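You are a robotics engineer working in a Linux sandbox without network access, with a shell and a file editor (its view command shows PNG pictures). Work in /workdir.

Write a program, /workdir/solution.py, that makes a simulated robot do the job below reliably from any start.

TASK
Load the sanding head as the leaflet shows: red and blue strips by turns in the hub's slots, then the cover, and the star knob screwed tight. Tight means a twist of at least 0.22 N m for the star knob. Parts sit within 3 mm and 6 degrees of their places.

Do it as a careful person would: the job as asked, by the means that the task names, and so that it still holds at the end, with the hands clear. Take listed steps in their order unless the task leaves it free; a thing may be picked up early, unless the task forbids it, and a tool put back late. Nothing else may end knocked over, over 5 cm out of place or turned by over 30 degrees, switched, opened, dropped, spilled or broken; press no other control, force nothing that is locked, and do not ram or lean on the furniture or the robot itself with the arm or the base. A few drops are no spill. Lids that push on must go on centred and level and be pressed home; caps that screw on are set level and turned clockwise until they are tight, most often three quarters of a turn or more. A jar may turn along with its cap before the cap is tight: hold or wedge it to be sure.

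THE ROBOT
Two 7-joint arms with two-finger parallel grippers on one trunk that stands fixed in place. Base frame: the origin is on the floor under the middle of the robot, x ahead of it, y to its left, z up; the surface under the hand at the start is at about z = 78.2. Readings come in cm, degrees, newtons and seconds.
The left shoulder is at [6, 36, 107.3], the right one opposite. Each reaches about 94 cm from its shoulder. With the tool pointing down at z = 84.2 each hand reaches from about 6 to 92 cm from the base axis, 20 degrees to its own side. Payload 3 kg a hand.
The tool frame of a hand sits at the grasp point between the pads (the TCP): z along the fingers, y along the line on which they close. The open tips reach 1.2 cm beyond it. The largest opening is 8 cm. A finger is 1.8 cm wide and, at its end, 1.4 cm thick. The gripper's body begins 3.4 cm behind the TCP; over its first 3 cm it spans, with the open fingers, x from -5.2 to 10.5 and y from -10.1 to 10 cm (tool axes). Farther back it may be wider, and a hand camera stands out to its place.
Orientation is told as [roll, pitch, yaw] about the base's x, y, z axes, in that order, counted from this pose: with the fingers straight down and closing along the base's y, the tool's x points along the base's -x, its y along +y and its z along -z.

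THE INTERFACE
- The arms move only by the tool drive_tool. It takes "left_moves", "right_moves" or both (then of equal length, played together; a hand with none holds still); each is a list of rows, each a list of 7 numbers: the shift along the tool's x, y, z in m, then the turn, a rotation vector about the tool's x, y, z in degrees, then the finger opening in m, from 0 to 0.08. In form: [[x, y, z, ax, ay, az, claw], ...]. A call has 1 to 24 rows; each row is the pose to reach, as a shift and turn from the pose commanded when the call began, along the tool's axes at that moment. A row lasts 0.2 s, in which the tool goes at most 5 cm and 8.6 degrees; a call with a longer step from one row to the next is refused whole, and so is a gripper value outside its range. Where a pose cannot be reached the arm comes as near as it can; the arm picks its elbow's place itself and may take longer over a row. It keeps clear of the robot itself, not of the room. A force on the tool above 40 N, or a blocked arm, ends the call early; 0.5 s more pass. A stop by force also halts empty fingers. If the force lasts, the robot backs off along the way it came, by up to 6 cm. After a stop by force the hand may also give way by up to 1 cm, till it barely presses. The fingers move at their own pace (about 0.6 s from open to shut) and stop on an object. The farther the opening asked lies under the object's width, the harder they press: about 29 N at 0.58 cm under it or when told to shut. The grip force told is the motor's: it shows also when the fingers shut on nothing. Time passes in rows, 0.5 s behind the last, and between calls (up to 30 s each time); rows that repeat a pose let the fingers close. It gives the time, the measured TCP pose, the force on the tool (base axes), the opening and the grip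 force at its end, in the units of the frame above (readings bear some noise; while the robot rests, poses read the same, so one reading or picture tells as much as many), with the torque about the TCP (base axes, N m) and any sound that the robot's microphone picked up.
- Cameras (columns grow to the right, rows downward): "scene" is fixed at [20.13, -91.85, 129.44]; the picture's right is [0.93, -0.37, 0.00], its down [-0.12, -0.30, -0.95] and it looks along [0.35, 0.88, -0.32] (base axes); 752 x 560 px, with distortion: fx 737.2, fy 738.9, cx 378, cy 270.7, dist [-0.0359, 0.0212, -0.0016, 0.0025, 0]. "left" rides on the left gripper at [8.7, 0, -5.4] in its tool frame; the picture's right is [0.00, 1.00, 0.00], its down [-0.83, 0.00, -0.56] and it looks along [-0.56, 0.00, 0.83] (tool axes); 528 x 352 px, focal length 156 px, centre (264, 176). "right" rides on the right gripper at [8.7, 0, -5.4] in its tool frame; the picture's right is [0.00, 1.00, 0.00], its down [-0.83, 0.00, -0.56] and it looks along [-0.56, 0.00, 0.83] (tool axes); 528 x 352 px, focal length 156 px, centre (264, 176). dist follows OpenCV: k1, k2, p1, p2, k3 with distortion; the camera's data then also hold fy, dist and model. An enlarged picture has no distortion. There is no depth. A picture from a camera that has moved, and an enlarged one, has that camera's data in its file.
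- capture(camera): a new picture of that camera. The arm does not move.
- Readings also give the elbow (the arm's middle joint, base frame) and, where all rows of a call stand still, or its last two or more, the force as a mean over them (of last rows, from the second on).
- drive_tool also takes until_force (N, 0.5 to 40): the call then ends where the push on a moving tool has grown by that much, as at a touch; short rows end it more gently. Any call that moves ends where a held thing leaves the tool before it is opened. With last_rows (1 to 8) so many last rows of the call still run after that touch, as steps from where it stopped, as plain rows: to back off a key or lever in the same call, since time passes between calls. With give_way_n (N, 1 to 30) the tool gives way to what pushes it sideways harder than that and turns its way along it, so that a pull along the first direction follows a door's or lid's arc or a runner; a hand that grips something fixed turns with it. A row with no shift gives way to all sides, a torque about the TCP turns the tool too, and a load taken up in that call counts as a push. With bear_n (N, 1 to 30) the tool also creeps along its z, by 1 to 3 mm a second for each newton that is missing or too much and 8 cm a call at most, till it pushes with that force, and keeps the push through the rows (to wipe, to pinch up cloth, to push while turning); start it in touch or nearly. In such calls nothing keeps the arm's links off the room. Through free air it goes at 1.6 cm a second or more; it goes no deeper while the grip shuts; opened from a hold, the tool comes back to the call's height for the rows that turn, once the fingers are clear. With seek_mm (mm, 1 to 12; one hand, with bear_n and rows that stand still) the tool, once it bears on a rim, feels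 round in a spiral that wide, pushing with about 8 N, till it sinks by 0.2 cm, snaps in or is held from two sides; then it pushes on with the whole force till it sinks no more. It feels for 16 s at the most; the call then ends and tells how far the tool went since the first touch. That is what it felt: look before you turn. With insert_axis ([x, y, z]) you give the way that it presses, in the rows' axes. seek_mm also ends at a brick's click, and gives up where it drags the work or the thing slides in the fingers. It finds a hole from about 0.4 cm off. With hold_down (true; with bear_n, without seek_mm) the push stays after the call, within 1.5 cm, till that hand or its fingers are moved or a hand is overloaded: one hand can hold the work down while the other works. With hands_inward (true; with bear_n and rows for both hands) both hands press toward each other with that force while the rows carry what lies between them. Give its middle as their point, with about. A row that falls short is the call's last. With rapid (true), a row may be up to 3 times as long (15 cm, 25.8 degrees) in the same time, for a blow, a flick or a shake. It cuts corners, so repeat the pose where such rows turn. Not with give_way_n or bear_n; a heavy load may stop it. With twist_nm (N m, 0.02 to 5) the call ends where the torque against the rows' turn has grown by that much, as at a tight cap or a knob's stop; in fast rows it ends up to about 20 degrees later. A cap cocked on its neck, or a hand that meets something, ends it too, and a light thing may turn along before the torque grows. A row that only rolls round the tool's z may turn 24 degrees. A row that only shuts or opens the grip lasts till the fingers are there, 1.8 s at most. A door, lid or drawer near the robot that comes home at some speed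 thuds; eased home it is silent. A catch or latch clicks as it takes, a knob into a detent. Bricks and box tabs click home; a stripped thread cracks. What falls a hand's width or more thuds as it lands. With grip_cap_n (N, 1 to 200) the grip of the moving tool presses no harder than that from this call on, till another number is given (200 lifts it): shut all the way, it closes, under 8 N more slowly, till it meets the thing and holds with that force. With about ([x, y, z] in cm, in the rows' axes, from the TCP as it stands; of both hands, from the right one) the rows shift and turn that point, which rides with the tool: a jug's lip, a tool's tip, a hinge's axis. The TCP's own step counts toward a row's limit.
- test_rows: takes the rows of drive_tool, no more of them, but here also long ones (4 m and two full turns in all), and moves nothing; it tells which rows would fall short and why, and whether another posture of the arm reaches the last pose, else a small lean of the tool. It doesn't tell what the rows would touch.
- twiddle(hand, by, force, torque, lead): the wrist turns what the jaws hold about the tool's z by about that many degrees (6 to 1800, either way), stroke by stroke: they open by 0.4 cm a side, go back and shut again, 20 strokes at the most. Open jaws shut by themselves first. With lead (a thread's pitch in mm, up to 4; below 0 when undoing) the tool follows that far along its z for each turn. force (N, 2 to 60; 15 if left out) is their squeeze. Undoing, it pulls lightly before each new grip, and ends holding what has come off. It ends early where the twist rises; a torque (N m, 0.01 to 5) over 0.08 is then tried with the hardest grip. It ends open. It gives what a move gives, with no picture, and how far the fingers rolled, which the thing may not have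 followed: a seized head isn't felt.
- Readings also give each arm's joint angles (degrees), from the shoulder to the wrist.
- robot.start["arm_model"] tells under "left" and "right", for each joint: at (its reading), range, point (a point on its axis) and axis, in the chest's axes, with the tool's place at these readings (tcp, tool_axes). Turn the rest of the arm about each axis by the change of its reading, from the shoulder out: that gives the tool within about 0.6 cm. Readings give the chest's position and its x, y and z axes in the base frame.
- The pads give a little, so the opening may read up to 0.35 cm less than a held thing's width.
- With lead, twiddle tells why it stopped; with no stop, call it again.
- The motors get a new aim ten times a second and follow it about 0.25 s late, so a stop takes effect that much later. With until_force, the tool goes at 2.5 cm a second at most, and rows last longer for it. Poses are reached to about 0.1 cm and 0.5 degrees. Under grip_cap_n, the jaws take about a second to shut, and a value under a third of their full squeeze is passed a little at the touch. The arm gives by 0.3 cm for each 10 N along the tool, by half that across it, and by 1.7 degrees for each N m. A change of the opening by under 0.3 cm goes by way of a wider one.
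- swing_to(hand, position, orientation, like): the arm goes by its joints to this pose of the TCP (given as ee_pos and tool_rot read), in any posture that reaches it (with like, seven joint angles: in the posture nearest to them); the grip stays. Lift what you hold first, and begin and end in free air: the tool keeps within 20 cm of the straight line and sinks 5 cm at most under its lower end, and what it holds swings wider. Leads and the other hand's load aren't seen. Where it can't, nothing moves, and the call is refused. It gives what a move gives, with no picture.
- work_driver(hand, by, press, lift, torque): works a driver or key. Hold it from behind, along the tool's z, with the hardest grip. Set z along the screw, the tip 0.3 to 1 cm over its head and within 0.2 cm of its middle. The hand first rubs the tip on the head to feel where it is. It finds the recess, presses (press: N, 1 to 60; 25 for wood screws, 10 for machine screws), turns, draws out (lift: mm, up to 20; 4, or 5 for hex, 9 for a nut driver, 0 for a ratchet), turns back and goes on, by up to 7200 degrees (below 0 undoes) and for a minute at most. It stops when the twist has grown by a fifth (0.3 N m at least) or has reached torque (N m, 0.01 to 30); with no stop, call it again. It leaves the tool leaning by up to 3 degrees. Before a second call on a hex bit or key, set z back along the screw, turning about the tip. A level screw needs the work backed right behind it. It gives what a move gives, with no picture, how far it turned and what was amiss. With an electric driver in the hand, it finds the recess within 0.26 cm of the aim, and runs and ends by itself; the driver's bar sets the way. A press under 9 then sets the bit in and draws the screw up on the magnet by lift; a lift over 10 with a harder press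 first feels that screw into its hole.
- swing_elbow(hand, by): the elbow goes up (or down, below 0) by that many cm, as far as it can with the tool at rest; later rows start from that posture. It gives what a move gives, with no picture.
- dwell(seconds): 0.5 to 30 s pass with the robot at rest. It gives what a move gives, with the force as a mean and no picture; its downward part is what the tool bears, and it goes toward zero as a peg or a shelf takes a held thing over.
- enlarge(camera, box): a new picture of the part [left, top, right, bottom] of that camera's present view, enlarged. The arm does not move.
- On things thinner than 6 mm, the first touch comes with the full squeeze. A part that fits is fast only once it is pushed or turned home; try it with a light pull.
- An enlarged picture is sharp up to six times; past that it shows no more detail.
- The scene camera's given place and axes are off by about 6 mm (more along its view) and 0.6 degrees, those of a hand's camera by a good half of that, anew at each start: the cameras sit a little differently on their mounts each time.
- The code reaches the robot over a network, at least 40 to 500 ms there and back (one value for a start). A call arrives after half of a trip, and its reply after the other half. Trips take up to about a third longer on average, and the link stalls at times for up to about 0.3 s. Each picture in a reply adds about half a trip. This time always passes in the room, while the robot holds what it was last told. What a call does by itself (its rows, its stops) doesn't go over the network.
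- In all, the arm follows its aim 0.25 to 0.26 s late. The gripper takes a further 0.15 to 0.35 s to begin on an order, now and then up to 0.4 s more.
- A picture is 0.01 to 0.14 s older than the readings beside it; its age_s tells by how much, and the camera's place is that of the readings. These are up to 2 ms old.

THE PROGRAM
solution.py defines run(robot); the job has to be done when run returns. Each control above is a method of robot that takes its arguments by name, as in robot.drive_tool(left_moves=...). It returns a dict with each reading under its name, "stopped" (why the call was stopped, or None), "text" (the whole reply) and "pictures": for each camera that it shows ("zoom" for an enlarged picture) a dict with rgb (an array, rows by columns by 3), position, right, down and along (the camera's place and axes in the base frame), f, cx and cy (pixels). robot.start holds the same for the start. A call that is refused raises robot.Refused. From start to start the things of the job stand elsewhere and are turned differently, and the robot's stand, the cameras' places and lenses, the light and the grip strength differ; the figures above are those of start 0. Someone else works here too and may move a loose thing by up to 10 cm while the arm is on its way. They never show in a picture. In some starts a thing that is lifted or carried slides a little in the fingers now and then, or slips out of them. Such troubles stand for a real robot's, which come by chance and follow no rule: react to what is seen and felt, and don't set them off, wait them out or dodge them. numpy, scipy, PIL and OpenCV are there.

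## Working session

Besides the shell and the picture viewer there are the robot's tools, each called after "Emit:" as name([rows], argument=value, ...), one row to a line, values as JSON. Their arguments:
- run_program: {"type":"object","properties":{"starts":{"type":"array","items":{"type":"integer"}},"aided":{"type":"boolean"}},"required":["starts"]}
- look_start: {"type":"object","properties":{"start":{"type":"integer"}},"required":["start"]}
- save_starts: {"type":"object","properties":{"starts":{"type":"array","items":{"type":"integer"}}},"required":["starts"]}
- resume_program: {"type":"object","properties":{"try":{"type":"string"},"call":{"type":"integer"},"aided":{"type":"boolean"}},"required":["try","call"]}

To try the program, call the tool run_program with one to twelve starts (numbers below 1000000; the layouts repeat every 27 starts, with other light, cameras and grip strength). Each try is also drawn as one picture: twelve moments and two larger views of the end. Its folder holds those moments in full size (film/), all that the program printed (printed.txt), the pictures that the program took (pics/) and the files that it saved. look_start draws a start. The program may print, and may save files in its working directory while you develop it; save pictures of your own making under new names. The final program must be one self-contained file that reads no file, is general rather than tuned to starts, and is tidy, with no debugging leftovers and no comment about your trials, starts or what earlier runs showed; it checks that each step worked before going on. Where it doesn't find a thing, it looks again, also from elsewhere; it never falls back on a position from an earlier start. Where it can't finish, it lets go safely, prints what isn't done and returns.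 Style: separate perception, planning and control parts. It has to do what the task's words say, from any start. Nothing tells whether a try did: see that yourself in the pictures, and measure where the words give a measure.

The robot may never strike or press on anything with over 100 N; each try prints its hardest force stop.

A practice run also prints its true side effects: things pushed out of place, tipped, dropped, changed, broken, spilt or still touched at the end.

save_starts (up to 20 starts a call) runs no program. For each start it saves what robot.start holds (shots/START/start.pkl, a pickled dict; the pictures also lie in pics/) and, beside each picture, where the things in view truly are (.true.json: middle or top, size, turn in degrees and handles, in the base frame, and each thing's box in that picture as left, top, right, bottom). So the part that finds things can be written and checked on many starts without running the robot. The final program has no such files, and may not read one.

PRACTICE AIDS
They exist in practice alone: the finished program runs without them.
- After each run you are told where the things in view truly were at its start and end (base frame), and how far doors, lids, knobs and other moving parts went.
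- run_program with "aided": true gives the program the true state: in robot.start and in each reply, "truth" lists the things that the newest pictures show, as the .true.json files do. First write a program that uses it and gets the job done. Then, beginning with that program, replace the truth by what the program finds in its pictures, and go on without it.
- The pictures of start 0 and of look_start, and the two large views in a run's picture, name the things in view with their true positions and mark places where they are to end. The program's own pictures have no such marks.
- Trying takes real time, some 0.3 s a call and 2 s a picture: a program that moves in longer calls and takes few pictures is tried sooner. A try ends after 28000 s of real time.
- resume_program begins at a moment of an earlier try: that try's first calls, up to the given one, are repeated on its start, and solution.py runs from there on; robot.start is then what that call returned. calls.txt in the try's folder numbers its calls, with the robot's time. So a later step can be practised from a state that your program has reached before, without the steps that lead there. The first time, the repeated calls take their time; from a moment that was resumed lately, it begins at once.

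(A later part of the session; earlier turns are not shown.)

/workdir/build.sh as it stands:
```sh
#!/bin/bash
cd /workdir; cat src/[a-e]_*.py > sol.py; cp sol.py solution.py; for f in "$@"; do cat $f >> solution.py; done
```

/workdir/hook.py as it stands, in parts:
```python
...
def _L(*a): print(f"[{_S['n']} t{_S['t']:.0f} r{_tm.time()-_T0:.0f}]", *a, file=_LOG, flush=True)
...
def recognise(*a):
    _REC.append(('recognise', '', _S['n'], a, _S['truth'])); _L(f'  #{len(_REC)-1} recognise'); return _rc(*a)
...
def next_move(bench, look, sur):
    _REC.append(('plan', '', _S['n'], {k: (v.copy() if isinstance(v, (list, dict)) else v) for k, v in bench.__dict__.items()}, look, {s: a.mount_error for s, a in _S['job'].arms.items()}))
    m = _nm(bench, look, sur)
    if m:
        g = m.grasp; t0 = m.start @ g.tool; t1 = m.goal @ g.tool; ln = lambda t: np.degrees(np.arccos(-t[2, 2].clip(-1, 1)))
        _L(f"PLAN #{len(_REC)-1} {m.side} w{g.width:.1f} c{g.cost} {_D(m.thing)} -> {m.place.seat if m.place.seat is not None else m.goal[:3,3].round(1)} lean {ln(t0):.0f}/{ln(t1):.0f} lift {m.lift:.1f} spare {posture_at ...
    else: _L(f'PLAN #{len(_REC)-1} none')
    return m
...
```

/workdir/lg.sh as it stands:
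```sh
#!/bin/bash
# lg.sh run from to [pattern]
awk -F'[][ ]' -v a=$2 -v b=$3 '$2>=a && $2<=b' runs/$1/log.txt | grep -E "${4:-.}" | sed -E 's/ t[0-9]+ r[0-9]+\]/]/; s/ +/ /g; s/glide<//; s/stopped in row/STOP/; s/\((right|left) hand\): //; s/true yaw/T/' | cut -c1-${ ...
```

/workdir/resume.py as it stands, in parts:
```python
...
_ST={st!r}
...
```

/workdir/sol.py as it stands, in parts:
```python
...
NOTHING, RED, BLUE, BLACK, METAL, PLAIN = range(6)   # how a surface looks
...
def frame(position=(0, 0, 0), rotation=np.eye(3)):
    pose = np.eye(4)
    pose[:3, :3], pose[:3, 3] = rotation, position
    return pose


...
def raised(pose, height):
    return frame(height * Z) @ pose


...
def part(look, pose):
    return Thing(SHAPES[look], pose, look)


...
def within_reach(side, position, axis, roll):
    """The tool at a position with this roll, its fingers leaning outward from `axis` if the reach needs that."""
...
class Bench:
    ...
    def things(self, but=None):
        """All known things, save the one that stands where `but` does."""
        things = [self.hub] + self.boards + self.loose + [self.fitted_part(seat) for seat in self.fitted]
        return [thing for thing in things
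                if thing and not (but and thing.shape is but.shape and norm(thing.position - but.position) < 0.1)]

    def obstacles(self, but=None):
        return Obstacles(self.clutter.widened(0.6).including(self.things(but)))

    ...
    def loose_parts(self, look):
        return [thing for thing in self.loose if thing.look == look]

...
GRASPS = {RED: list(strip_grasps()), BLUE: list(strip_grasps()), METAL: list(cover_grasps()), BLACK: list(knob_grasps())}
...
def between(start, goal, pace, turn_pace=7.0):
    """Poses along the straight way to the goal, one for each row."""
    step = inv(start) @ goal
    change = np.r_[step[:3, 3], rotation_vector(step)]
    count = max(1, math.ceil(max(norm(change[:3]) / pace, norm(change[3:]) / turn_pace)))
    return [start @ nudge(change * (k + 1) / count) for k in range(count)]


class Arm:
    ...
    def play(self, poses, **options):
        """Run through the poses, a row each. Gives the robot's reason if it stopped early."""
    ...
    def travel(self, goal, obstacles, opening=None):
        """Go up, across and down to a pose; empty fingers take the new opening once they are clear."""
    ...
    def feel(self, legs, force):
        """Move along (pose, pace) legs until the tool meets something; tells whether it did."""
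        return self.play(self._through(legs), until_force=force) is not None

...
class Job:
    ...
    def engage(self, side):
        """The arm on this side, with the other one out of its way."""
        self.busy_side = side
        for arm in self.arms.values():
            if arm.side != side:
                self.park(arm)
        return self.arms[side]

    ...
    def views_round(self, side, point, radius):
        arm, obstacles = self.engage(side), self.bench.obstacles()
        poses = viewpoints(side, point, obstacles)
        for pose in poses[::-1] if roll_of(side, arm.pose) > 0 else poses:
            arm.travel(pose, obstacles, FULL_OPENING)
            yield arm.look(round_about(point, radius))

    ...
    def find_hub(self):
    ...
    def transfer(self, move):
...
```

```bash
cd /workdir; W=520 ./lg.sh 014_start2 0 99 | sed 's/<_exp//; s/ e \[[^]]*\]//' | grep -v 'None$'; cat runs/014_start2/calls.txt | tail -28 | tr '\n' ';'
```

```text
[1] r 0 [67.71, -0.06, 91.58] e w 3.49 F [-0.1, 1.0, 0.1] M [-0.01, -0.01, 0.02] q7 -28 elb 124 
[4] _exp r 2 [67.52, 0.07, 91.2] w 3.51 F [-0.6, -0.2, 1.5] M [-0.05, -0.01, -0.05] q7 -27 elb 124 STOP 2 it sank and bears a 
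[4] STOP 2 it sank and bears again, or is held from two sides; the commanded pose is now the measured one
[5] sought [('over', [67.5, -0.1, 87.6], -101.0, 0), ('knob', [67.5, 0.0, 90.4], 75.0, 0), (' hub', [67.5, 0.0, 83.8], -90.0, 0)]
[6] r 0 [67.5, -0.05, 91.13] e w 5.4 F [0.3, 0.0, -0.1] M [0.0, -0.01, -0.02] q7 -19 elb 126 
[6] ['time_s: 298.2', 'fingers rolled: 561.0', 'strokes: 8'] ['stopped', 'text', 'time_s', 'chest position', 'chest axes', 'fingers rolled', 'strokes', 'truth', 'pictures']
[7] tw [('over', [67.5, -0.1, 87.6], -101.0, 0), ('knob', [67.5, 0.0, 90.3], -123.0, 0), (' hub', [67.5, 0.0, 83.8], -90.0, 0)]
[8] r 0 [67.5, 0.02, 90.87] e w 5.4 F [-0.2, 0.2, 0.3] M [0.0, 0.0, 0.01] q7 -20 elb 126 
[8] ['time_s: 367.0', 'fingers rolled: 720.0', 'strokes: 8'] ['stopped', 'text', 'time_s', 'chest position', 'chest axes', 'fingers rolled', 'strokes', 'truth', 'pictures']
[9] tw [('over', [67.5, -0.1, 87.6], -101.0, 0), ('knob', [67.5, 0.0, 90.0], -122.0, 0), (' hub', [67.5, 0.0, 83.8], -90.0, 0)]
[10] r 0 [67.48, 0.03, 90.77] e w 5.4 F [0.3, 0.2, 0.3] M [0.02, 0.0, 0.03] q7 -12 elb 126 
[10] ['time_s: 442.9', 'fingers rolled: 550.0', 'strokes: 9'] ['stopped', 'text', 'time_s', 'chest position', 'chest axes', 'fingers rolled', 'strokes', 'truth', 'pictures']
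[11] tw [('over', [67.5, -0.1, 87.6], -101.0, 0), ('knob', [67.5, 0.0, 89.8], 49.0, 0), (' hub', [67.5, 0.0, 83.8], -90.0, 0)]
[12] r 0 [67.49, -0.0, 90.72] e w 5.4 F [-0.7, 0.5, -0.2] M [0.01, 0.01, 0.01] q7 -36 elb 126 the twist at the wrist rose to the torque asked fo 
[12] the twist at the wrist rose to the torque asked for
[12] ['time_s: 484.2', 'fingers rolled: 314.0', 'strokes: 5', 'stopped: the twist at the wrist rose to the torque asked for'] ['stopped', 'text', 'time_s', 'chest position', 'chest axes', 'fingers rolled', 'strokes', 'truth', 'pictures']
[13] tw [('over', [67.5, -0.1, 87.6], -101.0, 0), ('knob', [67.5, 0.0, 89.7], 74.0, 0), (' hub', [67.5, 0.0, 83.8], -90.0, 0)]
[14] open_to r 1 [67.49, -0.0, 90.72] w 5.4 F [0.2, 1.0, 0.0] M [-0.01, 0.02, -0.01] q7 -36 elb 126 
[15] open_to r 1 [67.49, -0.0, 90.72] w 3.47 F [0.2, 1.1, 0.2] M [0.05, 0.0, 0.03] q7 -36 elb 126 
[16] regrip [('over', [67.5, -0.1, 87.6], -101.0, 0), ('knob', [67.5, 0.0, 89.7], 74.0, 0), (' hub', [67.5, 0.0, 83.8], -90.0, 0)]
[17] _exp r 8 [67.49, 0.01, 90.72] w 3.47 F [-5.3, -4.5, 19.2] M [-0.08, 0.28, 0.03] q7 -36 elb 126 
[18] twist r 3 [67.49, 0.0, 90.73] w 3.47 F [-7.5, -4.6, 20.3] M [-0.15, 0.27, 0.16] q7 -34 elb 126 
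[19] twist r 3 [67.5, 0.0, 90.73] w 3.47 F [-6.7, -2.6, 19.1] M [-0.14, 0.2, 0.2] q7 -31 elb 126 
[20] twist r 3 [67.5, 0.0, 90.72] w 3.47 F [-8.2, -2.7, 19.8] M [-0.09, 0.24, 0.14] q7 -28 elb 126 
[21] twist r 3 [67.5, 0.01, 90.71] w 3.47 F [-6.9, -3.0, 19.8] M [-0.15, 0.26, 0.27] q7 -26 elb 126 
[22] twist r 3 [67.51, 0.01, 90.7] w 3.47 F [-7.7, -3.2, 19.5] M [-0.08, 0.2, 0.26] q7 -23 elb 126 
[23] twist r 3 [67.51, 0.01, 90.69] w 3.47 F [-8.3, -3.2, 18.2] M [-0.11, 0.02, 0.32] q7 -20 elb 126 
[24] twist r 3 [67.52, 0.02, 90.68] w 3.47 F [-8.2, -3.2, 19.5] M [0.23, 0.2, 0.36] q7 -17 elb 126 
[25] twist r 3 [67.52, 0.02, 90.67] w 3.47 F [-5.7, -3.1, 19.0] M [-0.1, -0.05, 0.46] q7 -15 elb 127 
[26] tight [('over', [67.6, -0.1, 87.6], -101.0, 0), ('knob', [67.5, 0.0, 89.7], 52.0, 0), (' hub', [67.5, 0.0, 83.8], -90.0, 0)]
[27] open_to r 1 [67.52, 0.02, 90.66] w 5.39 F [0.4, 0.4, -0.1] M [-0.02, 0.0, 0.0] q7 -14 elb 126 
[28] rise r 5 [67.45, -0.02, 93.48] w 5.39 F [0.2, -1.3, 0.2] M [-0.02, 0.01, 0.0] q7 -14 elb 127 
[28] >>> Traceback (most recent call last):
[28] mounts [('left', array([0., 0., 0.]), array([0., 0., 0.])), ('right', array([0., 0., 0.]), array([0., 0., 0.]))]
[28] >>> calls 28 robot s 502.7 real s 529
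100 228.1 s dwell;101 228.2 s capture;102 228.4 s capture;103 234.6 s drive_tool;104 234.7 s capture;105 298.2 s twiddle;106 298.3 s capture;107 367.0 s twiddle;108 367.1 s capture;109 442.9 s twiddle;110 443.0 s capture;111 484.2 s twiddle;112 484.3 s capture;113 485.2 s drive_tool;114 486.9 s drive_tool;115 487.0 s capture;116 489.3 s drive_tool;117 490.5 s drive_tool;118 491.7 s drive_tool;119 493.1 s drive_tool;120 494.3 s drive_tool;121 495.5 s drive_tool;122 496.7 s drive_tool;123 497.9 s drive_tool;124 499.1 s drive_tool;125 499.2 s capture;126 501.1 s drive_tool;127 502.7 s drive_tool;
```

```bash
cd /workdir && python3 resume.py 011_start9 14 && cat > x4.py <<'E'

def _work(self):
    self.find_hub(); b=self.bench; k=b.loose_parts(RED)[-1]; arm=self.engage('right')
    def T(tag):
        r=self.robot.capture(camera=arm.side); T=r['truth']; T=T.get('things') if isinstance(T,dict) else T
        _L(tag,[(t['name'][:4],t['centre'],t['yaw'],t['tilt']) for t in T if 'strip' in t['name'] and t['tilt']>5])
    tool=within_reach('right',k.position+(0.35+1.17)*Z,-Z,0)
    arm.travel(raised(tool,2),b.obstacles(),0.0); T('before')
    arm.feel([(raised(tool,-0.5),0.15)],2.0)
    goal=frame((-2,3,0))@arm.pose
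    arm.play(between(arm.pose,goal,0.25),bear_n=3); T('dragged')
    goal=frame((-2,1,0))@arm.pose
    arm.play(between(arm.pose,goal,0.25),bear_n=8); T('dragged')
    arm.play([raised(arm.pose,z) for z in (1,2,3,4)],until_force=20); T('up')
    b.loose.remove(k)
    place=k.position+(-2,2,0)
    close=list(self.views_round('right',place,8.0)); thing,fit=recognise(RED,close,b.things(),place); b.loose=[t for t in b.loose if t.look!=RED]+[thing]
    b.loose+=[part(BLUE,np.array(p)) for kk,p in _ST['loose'][:-1] if kk==RED]
    for _ in range(3):
        m=next_move(b,RED,np.zeros((2,len(GRASPS[RED]))))
        if m is None: break
        self.transfer(m)
Job.work=_work
E
./build.sh hook.py res.py x4.py
```

```text
call 68
```

Emit:
resume_program(try="011_start9", call=68, aided=true)

```text
start 9: the program ran to its end; ended at 246 s after 36 calls; force stops 0; side effects: none; picture: runs/015_start9/film.png
truly, at the start (base frame, cm): red sanding strip middle [59.1, 19.9, 81.6], turned -92.0 degrees; blue sanding strip middle [63.7, 19.7, 81.6], turned -92.0 degrees; red sanding strip middle [72.9, 19.4, 81.6], turned -92.0 degrees; blue sanding strip middle [68.3, 19.6, 81.6], turned -92.0 degrees; red sanding strip middle [61.1, -13.4, 81.6], turned -73.0 degrees; blue sanding strip middle [77.5, 19.2, 81.6], turned -92.0 degrees; red sanding strip middle [65.5, -12.0, 81.6], turned -73.0 degrees; blue sanding strip middle [56.7, -14.7, 81.6], turned -73.0 degrees; red sanding strip middle [69.9, -10.6, 81.6], turned -73.0 degrees; blue sanding strip middle [74.3, -9.3, 81.6], turned -73.0 degrees; hub cover middle [62.4, 30.0, 79.9], turned 43.0 degrees; star knob middle [64.7, -20.0, 80.4], turned -115.0 degrees; parts board middle [68.5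, 24.1, 79.3], turned -92.0 degrees; parts board middle [66.8, -16.3, 79.3], turned -73.0 degrees; rough wooden holder middle [63.5, 47.0, 81.4], turned -160.0 degrees; slotted hub middle [67.5, 5.0, 83.8], turned -90.0 degrees
truly, at the end (base frame, cm): red sanding strip middle [59.1, 19.9, 81.6], turned -92.0 degrees; blue sanding strip middle [63.7, 19.7, 81.6], turned -92.0 degrees; red sanding strip middle [72.9, 19.4, 81.6], turned -92.0 degrees; blue sanding strip middle [68.3, 19.6, 81.6], turned -92.0 degrees; red sanding strip middle [72.6, 3.3, 84.3], turned -18.0 degrees; blue sanding strip middle [77.5, 19.2, 81.6], turned -92.0 degrees; red sanding strip middle [65.5, -12.0, 81.6], turned -73.0 degrees; blue sanding strip middle [56.7, -14.7, 81.6], turned -73.0 degrees; red sanding strip middle [69.9, -10.6, 81.6], turned -73.0 degrees; blue sanding strip middle [74.3, -9.3, 81.6], turned -73.0 degrees; hub cover middle [62.4, 30.0, 79.9], turned 43.0 degrees; star knob middle [64.7, -20.0, 80.4], turned -115.0 degrees; rough wooden holder middle [63.5, 47.0, 81.4], turned -160.0 degrees; speed dial middle [68.9, -41.8, 80.7], turned to 90.0 degrees (shut 0.0, open 180.0); rough wooden holder middle [72.0, 49.0, 81.4], turned -162.0 degrees; rough wooden holder middle [70.0, 64.0, 81.4], turned -110.0 degrees
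truly, parts that move: grinder switch slides from 0 (shut) to 12 (open) mm: -0 at the start, -0 to -0 on the way, -0 at the end; speed dial turns from 0 (shut) to 180 (open) degrees: 90 at the start, 90 to 90 on the way, 90 at the end
[104] calls 104 robot s 246.1 real s 348
```

```bash
cd /workdir; W=220 ./lg.sh 015_start9 0 199 | sed 's/<_work//' 
```

```text
[72] travel r 24 [54.51, -5.18, 82.11] e [-0.06 0.09 -0.03] w 0.0 F [0.5, 0.0, 1.2] M [-0.01, -0.02, 0.02] q7 -37 elb 131 
[73] before [('red ', [54.7, -5.3, 78.6], -69.0, 90)]
[74] feel r 18 [54.6, -5.24, 80.2] e [0.03 0.03 0.56] w 0.0 F [0.1, -0.9, 0.1] M [0.0, -0.05, -0.01] q7 -36 elb 130 STOP 15 the force on the t 
[75] _work r 15 [52.59, -2.28, 80.2] e [-0.01 -0.04 0. ] w 0.0 F [0.1, -2.1, 2.6] M [0.0, 0.09, -0.06] q7 -32 elb 130 
[76] dragged [('red ', [52.6, -2.4, 78.6], -69.0, 90)]
[77] _work r 9 [50.69, -1.24, 80.2] e [0.1 0.04 0. ] w 0.0 F [1.3, -2.2, 8.7] M [0.06, 0.08, -0.01] q7 -30 elb 131 
[78] dragged [('red ', [50.8, -1.3, 78.6], -69.0, 90)]
[79] _work r 4 [50.59, -1.23, 83.83] e [-0.1 0.01 -0.37] w 0.0 F [-0.2, 0.1, -0.1] M [0.0, 0.01, -0.02] q7 -31 elb 132 
[80] up [('red ', [50.7, -1.3, 78.6], -69.0, 90)]
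[81] travel<views_round r 22 [53.85, -0.52, 89.25] e [0.01 0.03 0.05] w 8.0 F [0.4, -0.9, 0.0] M [0.01, 0.0, -0.01] q7 61 elb 134 
[83] travel<views_round r 21 [56.59, -4.15, 89.24] e [ 0.08 -0.19 0.04] w 8.0 F [0.0, -0.3, -0.1] M [0.0, -0.04, -0.02] q7 -38 elb 133 
[85] travel<views_round r 21 [52.99, -6.37, 89.21] e [ 0.15 -0.11 0.01] w 8.0 F [-0.4, -0.4, -1.0] M [0.0, -0.02, 0.0] q7 -137 elb 135 
[86] #0 recognise
[86] #1 recognise red [50.58 -1.2 78.6 ] yaw -69.4 tilt 89.6 (0.95 0.88 0.97) moved 0.18 5.8 | err [-0.12 0.1 0. ] T -69.0 tilt 90
[86] #2 recognise red [50.58 -1.2 78.6 ] yaw -69.4 tilt 89.6 (0.95 0.88 0.97) moved 0.00 0.0 | err [-0.12 0.1 -0. ] T -69.0 tilt 90
[86] PLAN #3 left w5.2 c5.0 red [50.58 -1.2 78.6 ] yaw -69.4 tilt 89.6 -> 2 lean 45/45 lift 2.1 spare 23.5/6.1 roll 1/73
[87] travel<park r 24 [40.41, -42.53, 104.22] e [-0.05 0.13 0.02] w 8.0 F [0.8, 0.7, -0.6] M [-0.01, -0.02, -0.01] q7 -117 elb 137 
[88] travel<park r 3 [40.05, -44.03, 104.13] e [ 0.05 -0.03 -0.07] w 8.0 F [0.1, 0.2, 0.2] M [0.03, -0.02, 0.03] q7 -115 elb 137 
[89] travel<pick l 24 [46.35, 11.0, 104.46] e [-0.01 0.01 -0.04] w 6.09 F [0.9, -0.6, -0.6] M [0.01, 0.04, -0.01] q7 -77 elb 132 
[90] travel<pick l 17 [48.73, -1.92, 84.49] e [-0.09 -0.02 0.13] w 6.09 F [0.6, 0.5, -0.4] M [0.02, 0.01, 0.0] q7 -97 elb 123 
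[91] #4 pick red [50.61 -1.31 78.62] yaw -68.9 tilt 89.6 (0.99 0.94 0.97) moved 0.11 0.8 | err [-0.09 -0.01 0.02] T -69.0 tilt 90
[92] feel<pick<transfer l 16 [48.93, -2.08, 79.71] e [ 0.08 -0.07 0.23] w 6.09 F [0.5, 0.0, -0.4] M [-0.01, -0.01, -0.02] q7 -93 elb 120 STOP 15 the force on the to 
[93] open_to<pick<transfer l 1 [48.93, -2.08, 79.72] e [0. 0. 0.01] w 5.11 F [0.2, 0.2, -0.6] M [-0.02, 0.01, 0.03] q7 -93 elb 120 
[94] rise<pick l 4 [48.94, -2.03, 82.13] e [0.01 0.05 0.01] w 5.11 F [0.0, 0.2, -0.2] M [0.05, 0.04, 0.01] q7 -94 elb 121 
[95] travel<put l 24 [68.9, 3.33, 94.85] e [ 0.06 0.02 -0.03] w 5.11 F [0.2, -0.1, 0.2] M [0.02, 0.0, 0.0] q7 -111 elb 127 
[96] travel<put l 6 [72.8, 4.39, 94.46] e [-0.02 0.02 0.06] w 5.11 F [0.7, -0.2, 0.7] M [-0.01, 0.0, 0.0] q7 -121 elb 121 
[97] #5 track_load red [72.47 3.29 92.54] yaw -18.8 tilt 0.6 (0.99 0.91 0.96) moved 0.12 0.4 | err [ 0.07 -0.01 0.04] T -20.0 tilt 1
[97] #6 track_hub hub [67.57 5.03 86.79] yaw -90.0 tilt 0.1 (1.00 1.00 1.00) moved 0.14 0.6 | err [0.07 0.03 2.99] T -90.0 tilt 0
[98] put<transfer l 4 [72.88, 4.38, 91.48] e [-0.13 -0.15 0.02] w 5.11 F [0.4, -0.6, -0.6] M [0.01, -0.02, 0.01] q7 -123 elb 120 
[99] feel<lower<put l 13 [72.92, 4.43, 88.68] e [-0.09 -0.1 0.12] w 5.11 F [-2.9, -1.8, 1.3] M [-0.04, 0.08, 0.06] q7 -124 elb 119 
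[100] open_to<let_go<transfer l 1 [72.92, 4.43, 88.66] e [ 0. 0. -0.02] w 6.11 F [-0.3, 0.4, -0.1] M [-0.02, -0.03, 0.04] q7 -124 elb 119 
[101] rise<let_go l 5 [73.05, 4.54, 93.06] e [ 0.13 0.11 -0.1 ] w 6.11 F [0.0, -0.4, 0.1] M [0.04, 0.05, 0.03] q7 -122 elb 120 
[102] #7 check_seat red [72.6 3.36 84.25] yaw -17.6 tilt 0.3 (0.93 0.96 1.00) moved 0.04 0.4 | err [-0. 0.06 -0.05] T -18.0 tilt 0
[102] PLAN #8 none
[103] travel<park l 24 [39.94, 44.04, 104.06] e [-0.06 0.04 -0.14] w 6.11 F [-1.1, -0.5, -0.7] M [-0.03, 0.01, -0.02] q7 -136 elb 132 
[104] travel<park l 1 [40.03, 43.95, 104.16] e [ 0.03 -0.05 -0.04] w 6.11 F [-0.2, -0.6, -0.7] M [0.02, 0.03, -0.01] q7 -136 elb 132 
[104] mounts [('left', array([-0.11, -0.02, -0.17]), array([ 0.13, 0.22, -0.12])), ('right', array([0.05, 0.01, 0.23]), array([-0.01, -0.4 , -0.03]))]
[104] >>> calls 104 robot s 246.1 real s 348
```

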